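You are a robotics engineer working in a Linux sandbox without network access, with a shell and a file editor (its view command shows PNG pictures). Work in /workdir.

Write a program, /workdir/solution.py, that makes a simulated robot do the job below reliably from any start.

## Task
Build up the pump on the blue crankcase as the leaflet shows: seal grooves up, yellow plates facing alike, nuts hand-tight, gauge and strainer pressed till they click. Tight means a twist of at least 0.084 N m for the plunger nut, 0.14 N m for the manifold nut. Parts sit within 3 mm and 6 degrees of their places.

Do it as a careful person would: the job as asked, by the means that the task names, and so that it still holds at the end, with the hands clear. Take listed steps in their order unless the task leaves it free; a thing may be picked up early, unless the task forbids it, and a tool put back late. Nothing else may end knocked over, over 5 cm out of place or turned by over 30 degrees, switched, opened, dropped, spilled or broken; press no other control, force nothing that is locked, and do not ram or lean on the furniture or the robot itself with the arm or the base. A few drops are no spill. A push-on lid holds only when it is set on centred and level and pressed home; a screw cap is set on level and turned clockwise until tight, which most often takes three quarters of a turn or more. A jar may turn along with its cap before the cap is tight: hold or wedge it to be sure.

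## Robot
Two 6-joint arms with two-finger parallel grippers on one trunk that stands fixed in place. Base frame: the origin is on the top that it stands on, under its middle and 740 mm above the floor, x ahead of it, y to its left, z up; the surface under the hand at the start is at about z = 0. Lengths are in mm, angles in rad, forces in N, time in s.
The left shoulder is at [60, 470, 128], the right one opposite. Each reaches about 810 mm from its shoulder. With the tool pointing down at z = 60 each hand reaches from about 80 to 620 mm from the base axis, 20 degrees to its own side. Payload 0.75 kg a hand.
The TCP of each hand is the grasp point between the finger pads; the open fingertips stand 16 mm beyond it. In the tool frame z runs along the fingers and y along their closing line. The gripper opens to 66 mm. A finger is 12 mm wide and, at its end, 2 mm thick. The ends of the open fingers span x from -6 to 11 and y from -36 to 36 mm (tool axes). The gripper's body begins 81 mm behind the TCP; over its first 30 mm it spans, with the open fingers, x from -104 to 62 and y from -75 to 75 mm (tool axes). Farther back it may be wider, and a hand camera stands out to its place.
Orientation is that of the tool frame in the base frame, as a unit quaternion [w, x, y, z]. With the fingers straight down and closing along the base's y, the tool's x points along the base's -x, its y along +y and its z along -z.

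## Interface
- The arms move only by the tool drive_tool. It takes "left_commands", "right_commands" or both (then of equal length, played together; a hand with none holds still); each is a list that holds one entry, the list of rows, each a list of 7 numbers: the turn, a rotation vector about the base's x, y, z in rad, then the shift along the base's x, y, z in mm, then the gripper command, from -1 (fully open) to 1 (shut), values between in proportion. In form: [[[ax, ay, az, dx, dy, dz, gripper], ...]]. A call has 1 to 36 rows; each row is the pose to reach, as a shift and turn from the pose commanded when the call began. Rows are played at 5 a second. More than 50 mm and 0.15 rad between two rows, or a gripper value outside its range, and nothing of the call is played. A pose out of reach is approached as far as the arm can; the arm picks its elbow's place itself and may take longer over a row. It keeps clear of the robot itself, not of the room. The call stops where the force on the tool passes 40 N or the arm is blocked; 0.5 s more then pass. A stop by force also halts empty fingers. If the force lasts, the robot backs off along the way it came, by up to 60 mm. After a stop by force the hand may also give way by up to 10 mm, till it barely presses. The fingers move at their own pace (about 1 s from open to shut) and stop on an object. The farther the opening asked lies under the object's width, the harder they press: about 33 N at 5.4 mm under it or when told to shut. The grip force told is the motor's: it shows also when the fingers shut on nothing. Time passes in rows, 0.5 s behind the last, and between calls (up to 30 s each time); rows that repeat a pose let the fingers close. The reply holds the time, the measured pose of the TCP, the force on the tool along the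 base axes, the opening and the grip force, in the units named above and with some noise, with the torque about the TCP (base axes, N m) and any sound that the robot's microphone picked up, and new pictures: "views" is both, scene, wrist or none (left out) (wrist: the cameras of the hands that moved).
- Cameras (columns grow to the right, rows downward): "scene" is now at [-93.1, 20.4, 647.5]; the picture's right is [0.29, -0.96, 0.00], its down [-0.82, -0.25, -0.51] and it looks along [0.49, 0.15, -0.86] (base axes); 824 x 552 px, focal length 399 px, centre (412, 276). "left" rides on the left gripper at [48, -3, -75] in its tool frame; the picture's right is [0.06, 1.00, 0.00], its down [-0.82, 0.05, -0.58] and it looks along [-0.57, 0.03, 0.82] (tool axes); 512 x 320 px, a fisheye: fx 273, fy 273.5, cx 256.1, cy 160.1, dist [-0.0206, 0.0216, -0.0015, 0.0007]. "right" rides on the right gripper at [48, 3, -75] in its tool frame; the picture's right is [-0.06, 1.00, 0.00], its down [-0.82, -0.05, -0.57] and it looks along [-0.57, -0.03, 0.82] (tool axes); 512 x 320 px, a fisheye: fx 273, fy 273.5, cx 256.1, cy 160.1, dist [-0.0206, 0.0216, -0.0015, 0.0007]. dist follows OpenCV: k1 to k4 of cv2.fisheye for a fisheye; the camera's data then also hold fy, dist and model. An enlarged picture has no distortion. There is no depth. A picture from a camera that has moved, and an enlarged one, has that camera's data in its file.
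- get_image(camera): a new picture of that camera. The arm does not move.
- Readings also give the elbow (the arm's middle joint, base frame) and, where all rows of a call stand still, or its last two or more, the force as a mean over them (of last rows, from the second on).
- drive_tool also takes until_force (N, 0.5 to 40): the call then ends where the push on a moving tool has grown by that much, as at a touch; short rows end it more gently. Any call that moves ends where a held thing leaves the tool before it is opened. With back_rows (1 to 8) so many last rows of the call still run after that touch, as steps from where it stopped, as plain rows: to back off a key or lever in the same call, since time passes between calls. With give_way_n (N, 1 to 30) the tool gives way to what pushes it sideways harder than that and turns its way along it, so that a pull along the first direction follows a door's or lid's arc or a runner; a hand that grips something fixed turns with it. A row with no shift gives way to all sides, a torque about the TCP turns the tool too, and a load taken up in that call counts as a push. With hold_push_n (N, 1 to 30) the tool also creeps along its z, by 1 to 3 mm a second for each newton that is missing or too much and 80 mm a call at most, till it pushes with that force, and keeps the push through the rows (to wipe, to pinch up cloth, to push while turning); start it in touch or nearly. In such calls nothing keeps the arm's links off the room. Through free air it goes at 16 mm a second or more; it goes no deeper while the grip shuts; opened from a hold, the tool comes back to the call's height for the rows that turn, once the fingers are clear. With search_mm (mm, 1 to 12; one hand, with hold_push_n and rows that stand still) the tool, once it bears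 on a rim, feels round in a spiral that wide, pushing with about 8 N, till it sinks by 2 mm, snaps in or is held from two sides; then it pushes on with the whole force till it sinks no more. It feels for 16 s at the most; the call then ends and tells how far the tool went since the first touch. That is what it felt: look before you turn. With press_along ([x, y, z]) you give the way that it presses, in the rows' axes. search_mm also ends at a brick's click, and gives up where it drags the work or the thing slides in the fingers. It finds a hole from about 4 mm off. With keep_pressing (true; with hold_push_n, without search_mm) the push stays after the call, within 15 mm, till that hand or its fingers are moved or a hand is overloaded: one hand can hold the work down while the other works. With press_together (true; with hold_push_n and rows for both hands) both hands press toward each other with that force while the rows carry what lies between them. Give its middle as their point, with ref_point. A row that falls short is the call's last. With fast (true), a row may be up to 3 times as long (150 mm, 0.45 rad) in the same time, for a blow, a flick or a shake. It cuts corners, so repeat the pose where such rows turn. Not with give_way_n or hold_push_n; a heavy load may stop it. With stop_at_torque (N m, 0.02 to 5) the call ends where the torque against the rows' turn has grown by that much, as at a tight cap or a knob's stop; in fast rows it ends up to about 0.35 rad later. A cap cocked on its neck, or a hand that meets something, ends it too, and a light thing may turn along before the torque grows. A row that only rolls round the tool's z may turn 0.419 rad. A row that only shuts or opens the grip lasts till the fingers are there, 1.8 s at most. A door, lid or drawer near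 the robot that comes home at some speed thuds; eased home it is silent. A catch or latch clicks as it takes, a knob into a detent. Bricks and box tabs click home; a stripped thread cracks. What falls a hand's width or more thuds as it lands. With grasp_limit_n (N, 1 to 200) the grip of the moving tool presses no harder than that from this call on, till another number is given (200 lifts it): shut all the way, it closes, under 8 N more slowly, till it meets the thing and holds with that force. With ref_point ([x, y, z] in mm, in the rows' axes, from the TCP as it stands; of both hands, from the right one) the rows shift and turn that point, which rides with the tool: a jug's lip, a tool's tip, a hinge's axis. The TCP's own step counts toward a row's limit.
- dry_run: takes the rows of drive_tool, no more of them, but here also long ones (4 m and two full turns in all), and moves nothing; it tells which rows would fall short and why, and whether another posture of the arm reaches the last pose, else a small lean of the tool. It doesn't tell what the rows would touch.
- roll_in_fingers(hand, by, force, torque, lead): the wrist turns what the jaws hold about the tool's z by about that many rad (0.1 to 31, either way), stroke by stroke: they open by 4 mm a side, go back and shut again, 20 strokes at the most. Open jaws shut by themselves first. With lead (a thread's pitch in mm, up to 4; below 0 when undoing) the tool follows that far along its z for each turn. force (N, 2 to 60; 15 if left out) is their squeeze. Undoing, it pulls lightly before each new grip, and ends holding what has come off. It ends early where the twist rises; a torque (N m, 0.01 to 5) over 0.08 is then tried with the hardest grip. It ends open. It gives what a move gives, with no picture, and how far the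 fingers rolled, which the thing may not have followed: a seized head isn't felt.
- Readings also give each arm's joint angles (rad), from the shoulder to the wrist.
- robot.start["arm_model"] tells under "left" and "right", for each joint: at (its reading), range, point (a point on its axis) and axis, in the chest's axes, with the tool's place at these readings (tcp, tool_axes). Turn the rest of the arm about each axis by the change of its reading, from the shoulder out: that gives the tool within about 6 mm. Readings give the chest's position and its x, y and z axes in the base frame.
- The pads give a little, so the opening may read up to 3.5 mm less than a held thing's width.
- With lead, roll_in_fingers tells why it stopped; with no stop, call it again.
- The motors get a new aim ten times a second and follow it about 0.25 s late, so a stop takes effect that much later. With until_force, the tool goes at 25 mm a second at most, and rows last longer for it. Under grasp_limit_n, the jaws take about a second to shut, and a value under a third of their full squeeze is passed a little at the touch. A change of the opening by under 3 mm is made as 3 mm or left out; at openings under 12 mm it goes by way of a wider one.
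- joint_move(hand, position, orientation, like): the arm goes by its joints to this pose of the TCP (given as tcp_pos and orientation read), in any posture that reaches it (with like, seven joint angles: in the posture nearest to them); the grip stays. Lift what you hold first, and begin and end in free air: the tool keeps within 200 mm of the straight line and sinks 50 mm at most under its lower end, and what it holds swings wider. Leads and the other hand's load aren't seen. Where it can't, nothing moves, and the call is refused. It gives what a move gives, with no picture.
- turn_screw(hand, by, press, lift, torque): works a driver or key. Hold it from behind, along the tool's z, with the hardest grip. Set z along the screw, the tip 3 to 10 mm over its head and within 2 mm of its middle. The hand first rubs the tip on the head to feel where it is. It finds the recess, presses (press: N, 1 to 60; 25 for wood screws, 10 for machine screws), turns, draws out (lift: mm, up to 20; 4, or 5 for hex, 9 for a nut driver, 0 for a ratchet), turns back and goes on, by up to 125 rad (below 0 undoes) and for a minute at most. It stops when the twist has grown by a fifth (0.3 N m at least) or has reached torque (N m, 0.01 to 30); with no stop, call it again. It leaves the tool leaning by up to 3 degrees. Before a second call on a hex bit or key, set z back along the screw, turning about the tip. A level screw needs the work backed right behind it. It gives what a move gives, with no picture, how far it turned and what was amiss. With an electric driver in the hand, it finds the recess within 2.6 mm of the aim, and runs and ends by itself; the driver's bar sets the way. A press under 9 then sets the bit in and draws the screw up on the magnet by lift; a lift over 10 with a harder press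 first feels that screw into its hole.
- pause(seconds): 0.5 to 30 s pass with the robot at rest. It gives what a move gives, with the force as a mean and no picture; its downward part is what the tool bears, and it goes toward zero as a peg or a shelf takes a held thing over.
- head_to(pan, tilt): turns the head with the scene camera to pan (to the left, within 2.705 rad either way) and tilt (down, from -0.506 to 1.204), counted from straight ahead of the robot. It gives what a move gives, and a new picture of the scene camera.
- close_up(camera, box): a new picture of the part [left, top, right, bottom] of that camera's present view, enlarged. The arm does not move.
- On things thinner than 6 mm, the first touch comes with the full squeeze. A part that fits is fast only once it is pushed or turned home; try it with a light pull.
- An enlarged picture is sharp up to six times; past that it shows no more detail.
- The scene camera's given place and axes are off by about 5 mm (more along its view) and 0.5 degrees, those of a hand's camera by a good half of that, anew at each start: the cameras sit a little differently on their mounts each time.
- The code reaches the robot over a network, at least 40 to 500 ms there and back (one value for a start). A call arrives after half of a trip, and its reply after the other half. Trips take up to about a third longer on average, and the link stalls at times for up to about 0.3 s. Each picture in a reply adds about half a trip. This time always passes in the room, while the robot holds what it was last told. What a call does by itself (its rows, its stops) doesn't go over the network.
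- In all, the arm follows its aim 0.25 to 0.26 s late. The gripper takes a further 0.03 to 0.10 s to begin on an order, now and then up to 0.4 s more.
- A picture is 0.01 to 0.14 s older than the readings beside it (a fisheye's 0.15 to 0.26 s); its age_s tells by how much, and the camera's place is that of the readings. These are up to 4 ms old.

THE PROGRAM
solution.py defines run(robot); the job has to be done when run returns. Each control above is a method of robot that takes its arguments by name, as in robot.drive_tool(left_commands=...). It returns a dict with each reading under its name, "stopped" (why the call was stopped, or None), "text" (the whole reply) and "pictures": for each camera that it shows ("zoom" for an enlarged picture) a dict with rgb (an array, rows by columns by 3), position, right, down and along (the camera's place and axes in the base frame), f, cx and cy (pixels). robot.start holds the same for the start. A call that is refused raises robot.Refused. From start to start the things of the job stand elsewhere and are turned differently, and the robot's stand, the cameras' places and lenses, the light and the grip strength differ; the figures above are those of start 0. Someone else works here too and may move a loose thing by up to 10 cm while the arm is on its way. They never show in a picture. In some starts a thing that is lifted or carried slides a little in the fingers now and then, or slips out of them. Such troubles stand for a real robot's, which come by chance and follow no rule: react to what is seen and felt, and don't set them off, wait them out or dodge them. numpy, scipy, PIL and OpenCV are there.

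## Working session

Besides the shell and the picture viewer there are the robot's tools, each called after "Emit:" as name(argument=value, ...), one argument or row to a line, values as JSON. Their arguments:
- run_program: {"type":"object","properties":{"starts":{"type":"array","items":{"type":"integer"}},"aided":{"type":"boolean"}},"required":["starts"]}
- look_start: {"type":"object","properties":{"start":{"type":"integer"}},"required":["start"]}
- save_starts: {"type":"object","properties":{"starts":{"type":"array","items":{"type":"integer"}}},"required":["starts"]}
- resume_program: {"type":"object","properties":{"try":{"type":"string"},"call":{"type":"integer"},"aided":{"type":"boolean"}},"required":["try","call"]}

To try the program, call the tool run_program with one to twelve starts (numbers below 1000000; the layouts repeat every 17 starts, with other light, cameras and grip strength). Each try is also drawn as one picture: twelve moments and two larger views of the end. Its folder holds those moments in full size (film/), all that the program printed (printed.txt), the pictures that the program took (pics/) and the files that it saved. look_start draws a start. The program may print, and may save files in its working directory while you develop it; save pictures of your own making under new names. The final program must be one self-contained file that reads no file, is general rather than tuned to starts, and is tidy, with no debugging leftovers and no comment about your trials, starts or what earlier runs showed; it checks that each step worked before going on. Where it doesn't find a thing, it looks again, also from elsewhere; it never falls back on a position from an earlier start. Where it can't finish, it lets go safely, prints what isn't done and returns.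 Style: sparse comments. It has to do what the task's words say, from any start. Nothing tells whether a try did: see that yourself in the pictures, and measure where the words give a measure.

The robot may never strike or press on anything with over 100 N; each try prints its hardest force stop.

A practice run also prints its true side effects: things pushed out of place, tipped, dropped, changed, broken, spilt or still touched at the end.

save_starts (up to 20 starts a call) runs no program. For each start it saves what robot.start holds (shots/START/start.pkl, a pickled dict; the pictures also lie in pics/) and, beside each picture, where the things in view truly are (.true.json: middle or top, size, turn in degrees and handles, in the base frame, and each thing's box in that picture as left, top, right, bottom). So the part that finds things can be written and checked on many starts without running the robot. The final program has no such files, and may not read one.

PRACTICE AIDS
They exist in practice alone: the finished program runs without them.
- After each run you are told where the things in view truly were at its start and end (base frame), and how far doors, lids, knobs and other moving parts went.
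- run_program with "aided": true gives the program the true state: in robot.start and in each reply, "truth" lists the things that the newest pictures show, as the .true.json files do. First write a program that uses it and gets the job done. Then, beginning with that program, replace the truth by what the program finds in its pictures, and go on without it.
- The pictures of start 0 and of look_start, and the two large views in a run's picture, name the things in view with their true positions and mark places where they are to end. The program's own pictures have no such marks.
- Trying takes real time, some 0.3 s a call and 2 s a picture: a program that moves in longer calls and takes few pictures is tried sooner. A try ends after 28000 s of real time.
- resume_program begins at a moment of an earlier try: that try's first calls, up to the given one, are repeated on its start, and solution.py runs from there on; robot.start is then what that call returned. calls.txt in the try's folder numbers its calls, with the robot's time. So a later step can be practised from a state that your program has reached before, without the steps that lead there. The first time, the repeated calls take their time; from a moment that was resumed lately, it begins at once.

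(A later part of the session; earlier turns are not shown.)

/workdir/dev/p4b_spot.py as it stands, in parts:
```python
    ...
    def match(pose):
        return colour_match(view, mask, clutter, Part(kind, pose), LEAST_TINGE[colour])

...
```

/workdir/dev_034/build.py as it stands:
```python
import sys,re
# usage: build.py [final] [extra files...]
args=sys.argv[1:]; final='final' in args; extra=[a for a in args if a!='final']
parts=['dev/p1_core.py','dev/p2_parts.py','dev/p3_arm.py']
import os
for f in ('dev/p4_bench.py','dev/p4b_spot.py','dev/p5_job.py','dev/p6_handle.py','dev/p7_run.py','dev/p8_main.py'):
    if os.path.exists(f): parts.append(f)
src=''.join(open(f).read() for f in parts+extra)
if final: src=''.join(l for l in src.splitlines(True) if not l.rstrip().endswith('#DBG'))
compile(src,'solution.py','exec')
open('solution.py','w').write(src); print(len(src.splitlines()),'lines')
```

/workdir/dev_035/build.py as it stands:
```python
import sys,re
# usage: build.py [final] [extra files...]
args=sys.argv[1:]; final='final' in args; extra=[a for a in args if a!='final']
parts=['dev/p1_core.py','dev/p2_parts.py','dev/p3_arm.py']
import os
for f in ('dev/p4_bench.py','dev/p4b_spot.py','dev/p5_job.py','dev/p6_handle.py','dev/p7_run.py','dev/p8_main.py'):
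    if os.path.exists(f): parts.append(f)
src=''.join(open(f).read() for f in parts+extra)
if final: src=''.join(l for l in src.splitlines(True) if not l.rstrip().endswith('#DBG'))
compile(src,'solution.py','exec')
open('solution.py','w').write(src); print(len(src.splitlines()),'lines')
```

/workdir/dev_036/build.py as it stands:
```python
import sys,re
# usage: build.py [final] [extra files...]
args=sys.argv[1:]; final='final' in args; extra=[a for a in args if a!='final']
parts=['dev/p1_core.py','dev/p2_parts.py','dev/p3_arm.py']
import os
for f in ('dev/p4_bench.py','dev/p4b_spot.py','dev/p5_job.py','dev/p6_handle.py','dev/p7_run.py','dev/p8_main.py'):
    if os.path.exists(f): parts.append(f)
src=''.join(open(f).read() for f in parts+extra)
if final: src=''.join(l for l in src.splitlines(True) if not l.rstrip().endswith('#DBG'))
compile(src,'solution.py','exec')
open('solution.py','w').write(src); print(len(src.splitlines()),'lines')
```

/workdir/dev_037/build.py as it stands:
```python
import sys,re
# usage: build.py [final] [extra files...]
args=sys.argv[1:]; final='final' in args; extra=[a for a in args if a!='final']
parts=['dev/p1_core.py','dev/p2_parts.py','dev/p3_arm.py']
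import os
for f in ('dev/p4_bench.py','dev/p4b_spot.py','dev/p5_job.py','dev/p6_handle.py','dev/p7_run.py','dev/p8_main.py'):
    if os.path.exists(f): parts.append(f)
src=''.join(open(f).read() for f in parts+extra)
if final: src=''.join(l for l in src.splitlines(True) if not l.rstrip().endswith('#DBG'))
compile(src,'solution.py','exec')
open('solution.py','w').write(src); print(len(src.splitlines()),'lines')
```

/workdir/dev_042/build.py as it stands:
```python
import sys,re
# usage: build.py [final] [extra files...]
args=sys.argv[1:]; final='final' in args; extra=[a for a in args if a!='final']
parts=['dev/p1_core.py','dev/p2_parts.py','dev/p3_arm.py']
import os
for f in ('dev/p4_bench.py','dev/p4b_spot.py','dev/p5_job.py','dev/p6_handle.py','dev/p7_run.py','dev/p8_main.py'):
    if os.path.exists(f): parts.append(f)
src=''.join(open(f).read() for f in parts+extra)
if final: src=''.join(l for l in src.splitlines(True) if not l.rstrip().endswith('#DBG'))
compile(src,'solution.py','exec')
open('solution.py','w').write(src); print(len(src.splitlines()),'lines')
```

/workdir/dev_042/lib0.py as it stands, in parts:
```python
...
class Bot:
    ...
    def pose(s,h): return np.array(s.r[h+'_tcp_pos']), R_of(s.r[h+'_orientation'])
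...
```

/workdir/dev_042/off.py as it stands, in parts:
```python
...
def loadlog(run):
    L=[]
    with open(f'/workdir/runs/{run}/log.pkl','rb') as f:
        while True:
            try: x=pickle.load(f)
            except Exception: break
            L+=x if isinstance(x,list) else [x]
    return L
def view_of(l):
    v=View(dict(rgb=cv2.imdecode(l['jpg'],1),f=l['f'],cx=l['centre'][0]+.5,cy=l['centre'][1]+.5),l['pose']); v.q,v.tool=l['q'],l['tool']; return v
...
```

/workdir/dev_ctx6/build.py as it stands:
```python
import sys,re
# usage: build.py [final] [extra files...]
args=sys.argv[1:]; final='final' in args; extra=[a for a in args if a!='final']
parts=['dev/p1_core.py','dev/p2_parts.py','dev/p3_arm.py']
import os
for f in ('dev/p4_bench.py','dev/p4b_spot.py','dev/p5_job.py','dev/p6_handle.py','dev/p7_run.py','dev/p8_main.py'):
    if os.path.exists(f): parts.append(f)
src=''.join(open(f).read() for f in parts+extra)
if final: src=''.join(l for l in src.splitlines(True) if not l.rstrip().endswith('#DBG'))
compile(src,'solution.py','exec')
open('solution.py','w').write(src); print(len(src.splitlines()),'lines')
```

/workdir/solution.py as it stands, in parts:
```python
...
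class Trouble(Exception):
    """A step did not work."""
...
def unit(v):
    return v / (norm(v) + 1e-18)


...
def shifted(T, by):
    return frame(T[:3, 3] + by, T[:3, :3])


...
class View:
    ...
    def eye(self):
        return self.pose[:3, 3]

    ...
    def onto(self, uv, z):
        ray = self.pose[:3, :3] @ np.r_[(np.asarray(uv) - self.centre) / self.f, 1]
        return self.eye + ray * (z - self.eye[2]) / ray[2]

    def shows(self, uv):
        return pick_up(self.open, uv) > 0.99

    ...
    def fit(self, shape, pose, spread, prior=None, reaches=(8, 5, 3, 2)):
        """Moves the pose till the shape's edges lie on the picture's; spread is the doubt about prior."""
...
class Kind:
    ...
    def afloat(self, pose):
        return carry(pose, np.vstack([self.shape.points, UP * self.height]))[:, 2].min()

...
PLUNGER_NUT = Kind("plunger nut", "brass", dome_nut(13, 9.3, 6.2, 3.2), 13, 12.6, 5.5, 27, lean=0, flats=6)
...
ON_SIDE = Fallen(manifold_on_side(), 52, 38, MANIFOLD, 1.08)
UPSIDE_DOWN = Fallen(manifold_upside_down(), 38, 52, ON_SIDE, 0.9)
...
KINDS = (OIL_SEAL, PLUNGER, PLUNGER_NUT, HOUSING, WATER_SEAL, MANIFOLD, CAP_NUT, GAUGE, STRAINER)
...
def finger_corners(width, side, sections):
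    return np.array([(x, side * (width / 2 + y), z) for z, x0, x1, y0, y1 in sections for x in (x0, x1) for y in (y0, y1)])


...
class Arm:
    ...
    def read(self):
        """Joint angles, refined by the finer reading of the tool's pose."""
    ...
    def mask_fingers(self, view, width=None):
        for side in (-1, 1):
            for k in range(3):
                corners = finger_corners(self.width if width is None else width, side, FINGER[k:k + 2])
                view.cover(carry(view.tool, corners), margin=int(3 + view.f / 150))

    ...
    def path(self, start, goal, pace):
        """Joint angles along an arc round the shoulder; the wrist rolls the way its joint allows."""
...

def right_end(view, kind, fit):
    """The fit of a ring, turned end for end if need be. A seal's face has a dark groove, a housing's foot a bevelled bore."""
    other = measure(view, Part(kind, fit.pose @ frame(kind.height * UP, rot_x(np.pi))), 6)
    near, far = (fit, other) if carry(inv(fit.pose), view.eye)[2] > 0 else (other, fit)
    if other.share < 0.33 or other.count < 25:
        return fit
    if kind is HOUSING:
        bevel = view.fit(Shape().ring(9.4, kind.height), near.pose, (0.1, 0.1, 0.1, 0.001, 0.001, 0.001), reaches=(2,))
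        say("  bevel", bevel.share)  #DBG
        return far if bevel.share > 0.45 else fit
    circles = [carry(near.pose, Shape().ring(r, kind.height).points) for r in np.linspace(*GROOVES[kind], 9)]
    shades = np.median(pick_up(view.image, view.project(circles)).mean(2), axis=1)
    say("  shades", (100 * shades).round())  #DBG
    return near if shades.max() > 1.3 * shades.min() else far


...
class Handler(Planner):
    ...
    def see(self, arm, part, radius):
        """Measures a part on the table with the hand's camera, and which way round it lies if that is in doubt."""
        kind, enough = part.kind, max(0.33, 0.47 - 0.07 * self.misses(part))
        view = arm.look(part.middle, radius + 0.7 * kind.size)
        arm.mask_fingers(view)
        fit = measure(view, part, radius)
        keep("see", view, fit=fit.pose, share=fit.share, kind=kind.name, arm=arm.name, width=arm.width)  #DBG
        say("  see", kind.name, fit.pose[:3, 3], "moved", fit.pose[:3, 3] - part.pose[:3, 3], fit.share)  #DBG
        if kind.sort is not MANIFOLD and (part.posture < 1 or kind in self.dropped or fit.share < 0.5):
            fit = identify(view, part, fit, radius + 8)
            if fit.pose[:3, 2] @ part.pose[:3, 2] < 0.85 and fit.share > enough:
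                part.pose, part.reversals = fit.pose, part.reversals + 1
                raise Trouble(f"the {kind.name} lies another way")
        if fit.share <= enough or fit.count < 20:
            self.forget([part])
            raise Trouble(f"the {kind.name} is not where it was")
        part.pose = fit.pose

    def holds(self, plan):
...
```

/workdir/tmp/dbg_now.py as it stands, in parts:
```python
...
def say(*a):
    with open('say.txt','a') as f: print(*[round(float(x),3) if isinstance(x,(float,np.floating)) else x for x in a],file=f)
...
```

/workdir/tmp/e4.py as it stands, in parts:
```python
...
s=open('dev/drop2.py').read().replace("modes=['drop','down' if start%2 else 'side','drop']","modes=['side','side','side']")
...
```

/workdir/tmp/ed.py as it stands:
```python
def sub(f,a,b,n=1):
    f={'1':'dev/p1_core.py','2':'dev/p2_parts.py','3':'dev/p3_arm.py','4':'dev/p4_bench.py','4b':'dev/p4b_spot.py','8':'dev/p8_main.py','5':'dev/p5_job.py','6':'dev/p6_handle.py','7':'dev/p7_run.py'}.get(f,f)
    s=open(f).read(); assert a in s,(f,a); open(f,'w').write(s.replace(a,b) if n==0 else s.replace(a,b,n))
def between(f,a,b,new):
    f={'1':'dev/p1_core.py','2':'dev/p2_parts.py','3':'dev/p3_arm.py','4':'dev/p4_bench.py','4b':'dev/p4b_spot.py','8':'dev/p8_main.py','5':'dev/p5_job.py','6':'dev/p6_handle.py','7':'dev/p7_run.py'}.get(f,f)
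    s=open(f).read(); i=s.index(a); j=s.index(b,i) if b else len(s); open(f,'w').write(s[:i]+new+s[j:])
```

```bash
cd /workdir; rm -rf dev_043; cp -r dev dev_043; python - <<'E'
import glob,re
for d in sorted(glob.glob('/workdir/runs/043_*')):
    out=[];feel=[];last=None;snaps=0
    for l in open(d+'/say.txt'):
        w=l.split()
        if not w: continue
        if w[0]=='feel': feel.append((float(w[2]),float(w[-1])))
        if w[0]=='stroke': last='T' if 'tight' in l else 'S' if 'tool' in l else '-'
        if w[0]=='TEXT' and ('snap' in l or 'click' in l): snaps+=1
        if w[0]=='TEXT' and ('thud' in l or 'crack' in l): out.append('<%s>'%re.findall('thud|crack',l)[0])
        if w[0]=='DONE' and 'nut' in l:
            out.append('%s%.2f'%(last,max(a-b for a,b in feel[-12:]))); feel=[]
    print(d[-3:],*out,'snaps',snaps)
E
awk '/is not where it was/{f=1} f{print} /DONE plunger nut/{if(f)exit}' runs/043_start127/say.txt | grep -v 'feel\|stroke\|lower\|^    settled' | cut -c1-210 | head -90
```

```text
119 T0.24 T0.25 T0.20 T0.32 T0.40 snaps 2
124 T0.24 T0.29 T0.23 T0.33 T0.32 snaps 2
125 T0.27 T0.26 T0.31 T0.39 T0.39 snaps 2
126 T0.22 T0.20 T0.20 T0.33 T0.34 snaps 2
127 T0.23 T0.21 T0.28 T0.42 T0.34 snaps 2
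128 S0.12 T0.25 T0.20 T0.35 T0.30 snaps 2
129 T0.25 T0.25 T0.20 T0.32 T0.49 snaps 2
130 T0.28 T0.32 S0.23 T0.30 T0.36 snaps 2
131 T0.26 T0.27 T0.20 T0.33 T0.28 snaps 2
132 S0.18 T0.26 T0.24 T0.32 T0.39 snaps 2
133 T0.24 T0.21 T0.25 <thud> T0.41 T0.29 snaps 2
134 T0.25 T0.20 T0.27 T0.27 T0.41 snaps 2
TROUBLE the plunger nut is not where it was 1177.6 [wall 827 cpu 62]
      #84 wide
SEARCH [479.56 271.35   0.  ] [('plunger nut', 525.0, 359.0, 1, np.float64(0.9))] [13] lacking 0 1192.0
PLAN plunger nut [525.14 358.63   6.38] -> [165. -30.   0.] left lean -0.4 merit 12.0 bold 0 t 1192.0 [wall 846 cpu 71]
      #85 see
  see plunger nut [523.46 357.17  -6.63] moved [-1.68 -1.46 -6.71] 0.759
      #86 see
  see plunger nut [523.8  356.75  -8.27] moved [ 0.34 -0.43 -1.64] 0.724
  STOPPED 637 drive_tool stopped in row 2 (left hand): the force on the tool passed its limit at 40 N (the readings are from after the stop); the commanded pose is now the measured one
    NOT settled 5 [-1.57  0.3  -6.3  -4.93 22.66  8.25]
TROUBLE the fingers do not get round the plunger nut 1229.8 [wall 867 cpu 77]
PLAN plunger nut [523.81 356.75  -1.97] -> [165. -30.   0.] left lean -0.6 merit 10.0 bold 0 t 1232.7 [wall 873 cpu 81]
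      #87 see
  see plunger nut [524.56 358.16  -6.79] moved [0.75 1.41 1.48] 0.744
TROUBLE there is no room to grip the plunger nut 1239.4 [wall 879 cpu 84]
PLAN plunger nut [524.56 358.16  -0.49] -> [165. -30.   0.] left lean 0.6 merit 5.4 bold 0 t 1245.0 [wall 886 cpu 88]
      #88 see
  see plunger nut [524.38 358.03  -1.  ] moved [-0.18 -0.13  5.79] 0.702
      #89 see
  see plunger nut [523.35 356.76   0.23] moved [-1.03 -1.28  1.23] 0.771
  shut 0.0 0.1 [-0.78 -0.5  -1.07] 1273.8
TROUBLE the plunger nut is not in the hand 1273.8 [wall 908 cpu 94]
      #91 wide
SEARCH [526.75 360.79   0.  ] [('plunger nut', 528.0, 361.0, 1, np.float64(0.91))] [13] lacking 0 1283.8
PLAN plunger nut [527.74 361.28   6.33] -> [165. -30.   0.] left lean -0.4 merit 10.258 bold 0 t 1283.8 [wall 929 cpu 105]
      #92 see
  see plunger nut [526.75 360.33  -1.78] moved [-0.98 -0.94 -1.82] 0.721
  rival 0.721 93.789 30.435 -> 0.569 76.298 4.781 [-0.79 -0.61 -0.01]
      #93 see
  see plunger nut [526.26 359.59  -5.81] moved [-0.5  -0.74 -4.03] 0.778
  rival 0.778 98.822 17.422 -> 0.62 61.962 14.685 [-0. -0. -1.]
    NOT settled 8 [ 0.35  1.09 -3.91  1.77 22.87 14.61]
TROUBLE the fingers do not get round the plunger nut 1337.6 [wall 972 cpu 122]
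PLAN plunger nut [526.26 359.59   0.49] -> [165. -30.   0.] left lean -0.4 merit 9.0 bold 0 t 1340.5 [wall 977 cpu 125]
      #94 see
  see plunger nut [517.99 365.23  -5.8 ] moved [-8.27  5.64  0.02] 0.715
  rival 0.715 90.788 12.47 -> 0.459 60.57 4.312 [ 0.22 -0.98 -0.04]
      #95 see
  see plunger nut [519.   364.65  -9.25] moved [ 1.02 -0.58 -3.45] 0.723
  rival 0.723 91.139 6.602 -> 0.511 65.442 8.611 [-0.67 -0.74 -0.05]
TROUBLE the plunger nut lies another way 1357.4 [wall 1001 cpu 139]
PLAN plunger nut [517.44 365.48   7.2 ] -> [168.15 -35.46   7.51] left lean 1.3 merit -1.103 bold 3 t 1365.7 [wall 1042 cpu 171]
      #96 see
  see plunger nut [522.05 369.65   6.29] moved [ 0.4  -0.49 -1.25] 0.503
  rival 0.503 64.836 8.214 -> 0.778 97.265 45.815 [-0. -0.  1.]
TROUBLE the plunger nut lies another way 1401.5 [wall 1069 cpu 179]
PLAN plunger nut [518.41 365.21   6.37] -> [165. -30.   0.] left lean -0.4 merit 0.8 bold 0 t 1412.5 [wall 1078 cpu 184]
      #97 see
  see plunger nut [518.29 365.07  -7.27] moved [-0.13 -0.14 -7.34] 0.751
  rival 0.751 97.625 11.436 -> 0.484 65.312 4.262 [-0.68 -0.74 -0.03]
      #98 see
  see plunger nut [520.11 363.66  -9.13] moved [ 1.82 -1.41 -1.85] 0.728
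  rival 0.728 92.499 6.989 -> 0.483 65.159 6.073 [-0.24 -0.97  0.03]
  STOPPED 696 drive_tool stopped in row 2 (left hand): the force on the tool passed its limit at 40 N (the readings are from after the stop); the commanded pose is now the measured one
    NOT settled 3 [-1.62 -1.19 -6.97  9.67 18.27 11.78]
TROUBLE the fingers do not get round the plunger nut 1448.3 [wall 1117 cpu 200]
PLAN plunger nut [520.11 363.66  -2.83] -> [165. -30.   0.] left lean -0.6 merit 4.2 bold 0 t 1451.2 [wall 1123 cpu 204]
      #99 see
  see plunger nut [518.92 365.85  -7.87] moved [-1.19  2.18  1.26] 0.729
  rival 0.729 92.537 8.815 -> 0.476 63.743 6.363 [-0.39  0.92  0.03]
      #100 see
  see plunger nut [519.25 365.96  -8.14] moved [ 0.34  0.12 -0.27] 0.771
  rival 0.771 97.173 10.427 -> 0.532 69.11 7.838 [-0.36  0.93  0.01]
  shut 12.2 24.4 [-1.6  -0.38 -0.37] 1484.2
      #101 held
  held [-6.48 -0.3  26.1 ] change [ 0.01 -0.3   0.35  0.15  0.74 -0.2 ] 0.756 12.2
  down [165.61 -29.87   0.  ] target [165. -30.   0.]
PLAN plunger nut [165.6  -29.91   6.3 ] -> 42.0 left lean 0 merit 7.648 bold 0 t 1509.0 [wall 1197 cpu 223]
  tight route 3.309 31
      #102 see
  see plunger nut [164.8  -28.21   2.3 ] moved [-0.81  1.66  2.3 ] 0.726
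  rival 0.726 89.289 27.117 -> 0.493 60.678 2.865 [-0.  0. -1.]
      #103 see
  see plunger nut [165.11 -28.73   0.84] moved [ 0.31 -0.52 -1.46] 0.788
  rival 0.788 96.134 45.464 -> 0.605 75.015 16.22 [-0.  0. -1.]
  shut 12.2 23.7 [-0.26 -1.72  1.86] 1553.5
      #104 held
  held [ 4.7  -0.04 16.18] change [-0.5  -0.04  1.99 -0.06  0.73  0.06] 0.921 12.2
      #105 pump
  pump [-0.03 -0.11  0.23 -0.04 -0.01 -0.  ] 0.951 201.625
  peck (0, 0, 0) -0.232 12.2 1563.6
  first turn 2.1 at -0.135 pull 1.606 12.5 [-5.6, 7.9, -17.3]
  range -2.089 0.011 left 7.265
      #106 seated
  seated [-0.12  0.15  7.22] 0.755 89.895
      #107 seated
  seated [-0.26  0.21  5.75] 0.753 88.813
      #108 seated
  seated [-0.01  0.22  4.16] 0.794 94.499
      #109 seated
```

```bash
cd /workdir && cat > tmp/zs.py <<'E'
import glob,re,numpy as np,collections
def arr(s): return np.array([float(x) for x in s.split()])
rows=collections.defaultdict(list)
for d in sorted(glob.glob('/workdir/runs/043_*')+glob.glob('/workdir/runs/037_*')):
    see=None;shut=None
    for l in open(d+'/say.txt'):
        m=re.match(r'  see (.*?) \[(.*?)\] moved \[(.*?)\] (\S+)',l)
        if m: see=(m[1],arr(m[2]),float(m[4])); shut=None
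        m=re.match(r'  shut (\S+) \S+ \[(.*?)\]',l)
        if m: shut=(float(m[1]),arr(m[2]))
        m=re.match(r'  held \[(.*?)\] change \[(.*?)\] (\S+)',l)
        if m and shut: rows[see[0]].append((see[1][2],arr(m[2])[2],shut[1][2],see[1][0],see[1][1],int(d[-3:]))); shut=None
        if l.startswith('TROUBLE') and ('get round' in l or 'not in the hand' in l): print(d[-12:],l[8:50].strip(),see[1],see[2],shut)
for k,v in rows.items():
    v=np.array(v); v=v[v[:,0]<6]
    if len(v)>5: print(k,len(v),'z pct',np.percentile(v[:,0],[0,2,10,50,90,98,100]).round(1),'in-hand dz',np.percentile(v[:,1],[2,50,98]).round(1),'slope',np.polyfit(v[:,0],v[:,1],1).round(2))
E
python tmp/zs.py; grep -B8 -A3 'TROUBLE the fingers\|TROUBLE the plunger nut is not in' runs/043_start128/say.txt runs/043_start129/say.txt -h | cut -c1-170
```

```text
037_start100 the plunger nut is not in the hand 604.9 [ [218.1  267.73   0.83] 0.806 None
043_start127 the fingers do not get round the plunger n [523.8  356.75  -8.27] 0.724 None
043_start127 the plunger nut is not in the hand 1273.8 [5.2335e+02 3.5676e+02 2.3000e-01] 0.771 (0.0, array([-0.78, -0.5 , -1.07]))
043_start127 the fingers do not get round the plunger n [526.26 359.59  -5.81] 0.778 None
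043_start127 the fingers do not get round the plunger n [520.11 363.66  -9.13] 0.728 None
043_start128 the fingers do not get round the oil seal [408.32  11.63   0.49] 0.865 None
043_start128 the plunger nut is not in the hand 1145.5 [3.2579e+02 2.2246e+02 2.3000e-01] 0.744 None
043_start129 the plunger nut is not in the hand 966.1 [ [285.55 150.22   1.23] 0.855 None
oil seal 72 z pct [-4.7 -2.7 -1.4 -0.3  0.4  1.4  2.2] in-hand dz [-2.1 -0.3  1.8] slope [-0.58 -0.61]
ceramic plunger 72 z pct [-1.5 -1.  -0.6  0.4  1.   1.7  2.8] in-hand dz [-2.  -0.1  1.2] slope [-0.43 -0.04]
plunger nut 83 z pct [-8.1 -2.2 -0.6  0.3  1.5  2.   2.4] in-hand dz [-1.9  0.3  2. ] slope [-0.2   0.38]
seal housing 71 z pct [-1.3 -1.2 -0.7 -0.1  0.5  1.   1.5] in-hand dz [-0.9 -0.1  1.9] slope [-0.24 -0.08]
water seal 72 z pct [-0.8 -0.4  0.1  1.   1.7  2.9  5. ] in-hand dz [-3.2 -1.7  1.1] slope [-0.04 -1.51]
pump manifold 27 z pct [-2.7 -1.8 -0.2  0.5  1.8  2.   2. ] in-hand dz [-4.  -0.3  0.7] slope [-0.15 -0.49]
manifold nut 63 z pct [-2.5 -1.7 -0.5  0.4  1.3  3.   3.4] in-hand dz [-2.   0.   2.2] slope [-0.6  0.3]
gauge 20 z pct [-1.  -1.  -0.9 -0.4  0.6  1.5  2. ] in-hand dz [-0.6  0.   0.8] slope [0.14 0.05]
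cwd /workdir/runs/043_start128 mode None
PLAN oil seal [409.92  10.29   4.46] -> -42.0 right lean 0.2 merit 12.133 bold 0 t 129.2 [wall 112 cpu 16]
      #26 see
  see oil seal [408.43  11.93   0.34] moved [-1.49  1.64  0.39] 0.872
      #27 see
  see oil seal [408.32  11.63   0.49] moved [-0.11 -0.3   0.14] 0.865
    settled 0 [ 1.31 -0.16  2.27  4.12 -4.1   2.59]
    NOT settled 8 [-0.45 -1.29 -3.01 -4.79 -7.21  0.08]
TROUBLE the fingers do not get round the oil seal 154.0 [wall 124 cpu 16]
PLAN oil seal [85.88 18.82  4.5 ] -> -42.0 right lean -0.2 merit 14.6 bold 0 t 157.4 [wall 127 cpu 17]
      #28 see
  see oil seal [84.2  16.47 -0.09] moved [-1.68 -2.36 -0.09] 0.901
--
    lower [ 0.63 -0.03 -1.86] [-3.4, 4.7, 0.2]
    lower [ 0.54 -0.28 -1.35] [-6.4, 13.3, -1.3]
    lower [ 0.51 -0.18 -1.33] [4.8, -9.5, 3.0]
    lower [ 0.5  -0.27 -1.33] [-3.3, 6.9, -1.0]
    lower [ 0.49 -0.19 -1.33] [-1.9, 4.7, 2.7]
  peck (0, 0, 0) 1.329 12.4 1133.6
  STOPPED 548 drive_tool stopped in row 6 (left hand): the held thing left the tool; the commanded pose is now the measured one
  first turn 2.04 at 1.205 pull 10.118 0.0 [2.4, -6.1, 3.2]
TROUBLE the plunger nut is not in the hand 1145.5 [wall 803 cpu 60]
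      #83 seated
  seated [ 0.24 -0.09  7.19] 0.862 106.04
  range -2.04 0.0 left 7.188
--
  held [ 3.68  0.11 20.95] change [ 0.08  0.02 -0.61 -0.01  0.61 -0.11] 0.932 12.2
    settled 1 [ 0.62  0.21  1.27 -9.92 -7.53 -0.84]
    lower [ 0.59  0.33 -1.44] [2.2, -6.7, 0.2]
    lower [ 0.57  0.59 -1.27] [2.4, -9.7, 4.5]
    lower [ 0.59  0.57 -1.16] [5.3, -12.7, 9.1]
  peck (np.float64(0.5403023058681398), np.float64(0.8414709848078965), 0) 1.155 12.2 954.0
  STOPPED 475 drive_tool stopped in row 6 (left hand): the held thing left the tool; the commanded pose is now the measured one
  first turn 2.1 at 1.008 pull 8.783 0.0 [0.4, 0.7, -0.6]
TROUBLE the plunger nut is not in the hand 966.1 [wall 687 cpu 50]
      #74 seated
  seated [0.22 0.04 5.93] 0.848 104.326
  range -2.092 -0.052 left 5.932
```

```bash
cd /workdir && python - <<'E'
import sys; sys.path.insert(0,'tmp')
from ed import *
sub('6','''            raise Trouble(f"the {kind.name} is not where it was")
        part.pose = fit.pose
''','''            raise Trouble(f"the {kind.name} is not where it was")
        part.pose = out_of_table(view, kind, fit.pose)
''')
sub('6','''def right_end(view, kind, fit):''','''def out_of_table(view, kind, pose):
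    """The pose, drawn toward the camera if it lies deep in the table: distance is what a picture tells least well."""
    sight = view.eye - pose[:3, 3]
    return shifted(pose, sight / sight[2] * max(0, -1.5 - kind.afloat(pose)))


def right_end(view, kind, fit):''')
E
python dev/build.py final && python - <<'E'
import ast,re,collections
src=open('/workdir/solution.py').read(); t=ast.parse(src)
words=collections.Counter(re.findall(r'[A-Za-z_]\w*',src))
names=[n.name for n in ast.walk(t) if isinstance(n,(ast.FunctionDef,ast.ClassDef))]+[n.id for n in ast.walk(t) if isinstance(n,ast.Name) and isinstance(n.ctx,ast.Store)]+[n.attr for n in ast.walk(t) if isinstance(n,ast.Attribute) and isinstance(n.ctx,ast.Store)]
print('once only:',sorted({n for n in names if words[n]==1}))
loads={n.attr for n in ast.walk(t) if isinstance(n,ast.Attribute) and isinstance(n.ctx,ast.Load)}|{n.id for n in ast.walk(t) if isinstance(n,ast.Name) and isinstance(n.ctx,ast.Load)}
print('never loaded:',sorted({n for n in names if n not in loads}))
for f in ast.walk(t):
    if isinstance(f,ast.FunctionDef):
        st={n.id for n in ast.walk(f) if isinstance(n,ast.Name) and isinstance(n.ctx,ast.Store)}|{a.arg for a in f.args.args}
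        ld={n.id for n in ast.walk(f) if isinstance(n,ast.Name) and isinstance(n.ctx,ast.Load)}
        if st-ld-{'_','self'}: print(f.name,st-ld-{'_','self'})
E
grep -n 'onto(\|mask_fingers(' solution.py | grep -v turn_onto; grep -n '#' solution.py | grep -v '# -----'
```

```text
2200 lines
once only: ['onto']
never loaded: ['_', 'onto']
273:    def onto(self, uv, z):
791:    def mask_fingers(self, view, width=None):
1386:        arm.mask_fingers(view)
1490:                    arm.mask_fingers(view)
1766:        arm.mask_fingers(view)
1790:        arm.mask_fingers(view)
1945:        arm.mask_fingers(view)
544:GROOVES = {OIL_SEAL: (6.6, 10), WATER_SEAL: (8.6, 10.2)}   # the radii between which a seal's face shows its groove
614:JOINT_STIFFNESS = vec(50, 135, 170, 65, 80, 17) * 1000   # N mm / rad
615:JOINT_STICTION = vec(5.5, 9.5, 6, 1.9, 2.3, 5) / 1000    # how far a joint trails its aim
616:JOINT_JITTER = vec(2.2, 2.5, 2.5, 1.2, 1.5, 2) / 1000    # the scatter that moving a joint adds
619:SHORT, SLIPPED, FIRM = "out of reach", "left the tool", "tight"   # why a move ends
620:# One finger's cross-sections from tip to root: z, x from, x to, y from, y to (y outward from its pad).
646:# The rail, the body, the camera, the bracket opposite it, and the wrist.
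651:# What the robot keeps away from the foot of its arm.
677:        # Joint zeros, joint flex, camera mount (shift, turn), shoulder place.
684:    # Kinematics as the readings have them.
709:    # Kinematics with the errors found so far.
752:    # Readings.
797:    # Motion.
1261:                coarse = 0.5 * max(0, 1.2 - view.f / carry(inv(view.pose), fit.pose[:3, 3])[2])   # blurred edges match too easily
1268:# Tool yaw from the arm's bearing, pitch and roll of the views that calibrate an arm.
1271:FREE_SIGHT = unit(vec(-0.25, 0, 1))   # in the tool's axes, the middle of what the fingers leave of the picture
1294:        self.strangers = self.fixtures = None   # what is no part of the job: as last seen, and as at first
1296:        self.missed = []       # parts that a close look did not bear out
1297:        self.dropped = set()   # kinds of which one has left the hand
1403:LIKELY, SURE = 0.5, 0.62   # merits of a find
1423:    least_merit = LIKELY   # sinks after each search that finds nothing
1525:GAP = 5.5          # between each open finger and the part
1526:PAD_MIDDLE = 3.3   # along the tool's x
1527:# The leans of the grips that serve to set a part down, by its posture before and after.
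1557:        self.held = None   # while the part is held: its pose in the tool's frame
1558:        self.rest = None   # once the part is on its rod or in its hole: its pose
1573:    boldness = 0.0   # how much of the clearance may be missing
1702:# Leeways of a pose: level, in height, in tilt and in yaw.
1848:        low = shifted(arm.tool(), -8 * UP)   # the arm springs up without its load
1857:            plan.held = gripped   # it has swung in the fingers, and the table will right it
1876:TIGHT = {PLUNGER_NUT: 0.084, CAP_NUT: 0.14}   # N m
2012:    # Nuts.
```

```bash
cd /workdir && python - <<'E'
import sys; sys.path.insert(0,'tmp')
from ed import *
sub('6','''    sight = view.eye - pose[:3, 3]
    return shifted(pose, sight / sight[2] * max(0, -1.5 - kind.afloat(pose)))
''','''    return shifted(pose, unit(view.eye - pose[:3, 3]) * max(0, -1.2 - kind.afloat(pose)))
''')
between('1','    def onto(self, uv, z):','    def shows(self','')
sub('3','def mask_fingers(self, view, width=None):','def mask_fingers(self, view):')
sub('3','finger_corners(self.width if width is None else width, side','finger_corners(self.width, side')
E
cat > tmp/z127.py <<'E'
exec(open('dev/off.py').read())
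L=loadlog('043_start127')
for k in (85,86,93,95,98,100,102):
    l=L[k]; v=view_of(l); print(k,l['fit'][:3,3],'->',out_of_table(v,PLUNGER_NUT,l['fit'])[:3,3],unit(v.eye-l['fit'][:3,3]))
for kind in (*KINDS,ON_SIDE,UPSIDE_DOWN): print(kind.name,round(kind.afloat(np.eye(4)),1),end='; ')
E
OMP_NUM_THREADS=1 python tmp/z127.py; echo; python dev/build.py final && python -m py_compile solution.py && awk 'length>140' solution.py | wc -l; grep -c 'say(\|keep(\|DBG\|truth\|open(' solution.py; diff solution_042.py solution.py
```

```text
85 [523.46 357.17  -6.63] -> [523.62 357.5   -1.21] [0.03 0.06 1.  ]
86 [523.8  356.75  -8.27] -> [523.83 357.22  -1.21] [0.   0.07 1.  ]
93 [526.26 359.59  -5.81] -> [526.47 359.92  -1.21] [0.05 0.07 1.  ]
95 [519.   364.65  -9.25] -> [518.96 365.19  -1.22] [-0.01  0.07  1.  ]
98 [520.11 363.66  -9.13] -> [519.99 364.35  -1.23] [-0.01  0.09  1.  ]
100 [519.25 365.96  -8.14] -> [518.91 365.36  -1.23] [-0.05 -0.09  1.  ]
102 [164.8  -28.21   2.3 ] -> [164.8  -28.21   2.3 ] [-0.25  0.19  0.95]
oil seal 0.0; ceramic plunger 0.0; plunger nut 0.0; seal housing 0.0; water seal 0.0; pump manifold 52.0; manifold nut 0.0; gauge 0.0; strainer 0.8; pump manifold 22.0; pump manifold 52.0; 
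2195 lines
0
0
273,276d272
<     def onto(self, uv, z):
<         ray = self.pose[:3, :3] @ np.r_[(np.asarray(uv) - self.centre) / self.f, 1]
<         return self.eye + ray * (z - self.eye[2]) / ray[2]
< 
791c787
<     def mask_fingers(self, view, width=None):
---
>     def mask_fingers(self, view):
794c790
<                 corners = finger_corners(self.width if width is None else width, side, FINGER[k:k + 2])
---
>                 corners = finger_corners(self.width, side, FINGER[k:k + 2])
1244c1240,1241
<         guesses = [kind.lying(spot, SPINS[::2]) for spot in spots(view, mask, 0.7 * kind.width, 0.45 * kind.size, 0.15)]
---
>         headings = SPINS if kind is GAUGE else SPINS[::2]
>         guesses = [kind.lying(spot, headings) for spot in spots(view, mask, 0.7 * kind.width, 0.45 * kind.size, 0.15)]
1421a1419,1420
>     least_merit = LIKELY   # sinks after each search that finds nothing
> 
1453c1452,1453
<             if part.merit > LIKELY and self.lacking(part.kind.sort, 0) > 0 and not any(crowds(part, other) for other in self.parts):
---
>             taken = any(crowds(part, other) for other in self.parts)
>             if part.merit > self.least_merit and self.lacking(part.kind.sort, 0) > 0 and not taken:
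1515a1516
>         self.least_merit = LIKELY if self.known(kind) else max(0.3, self.least_merit - 0.1)
1716a1718,1722
> def out_of_table(view, kind, pose):
>     """The pose, drawn toward the camera if it lies deep in the table: distance is what a picture tells least well."""
>     return shifted(pose, unit(view.eye - pose[:3, 3]) * max(0, -1.2 - kind.afloat(pose)))
> 
> 
1765c1771
<         part.pose = fit.pose
---
>         part.pose = out_of_table(view, kind, fit.pose)
1988a1995
>         print(f"The {kind.name} is down, but no click was heard.")
```

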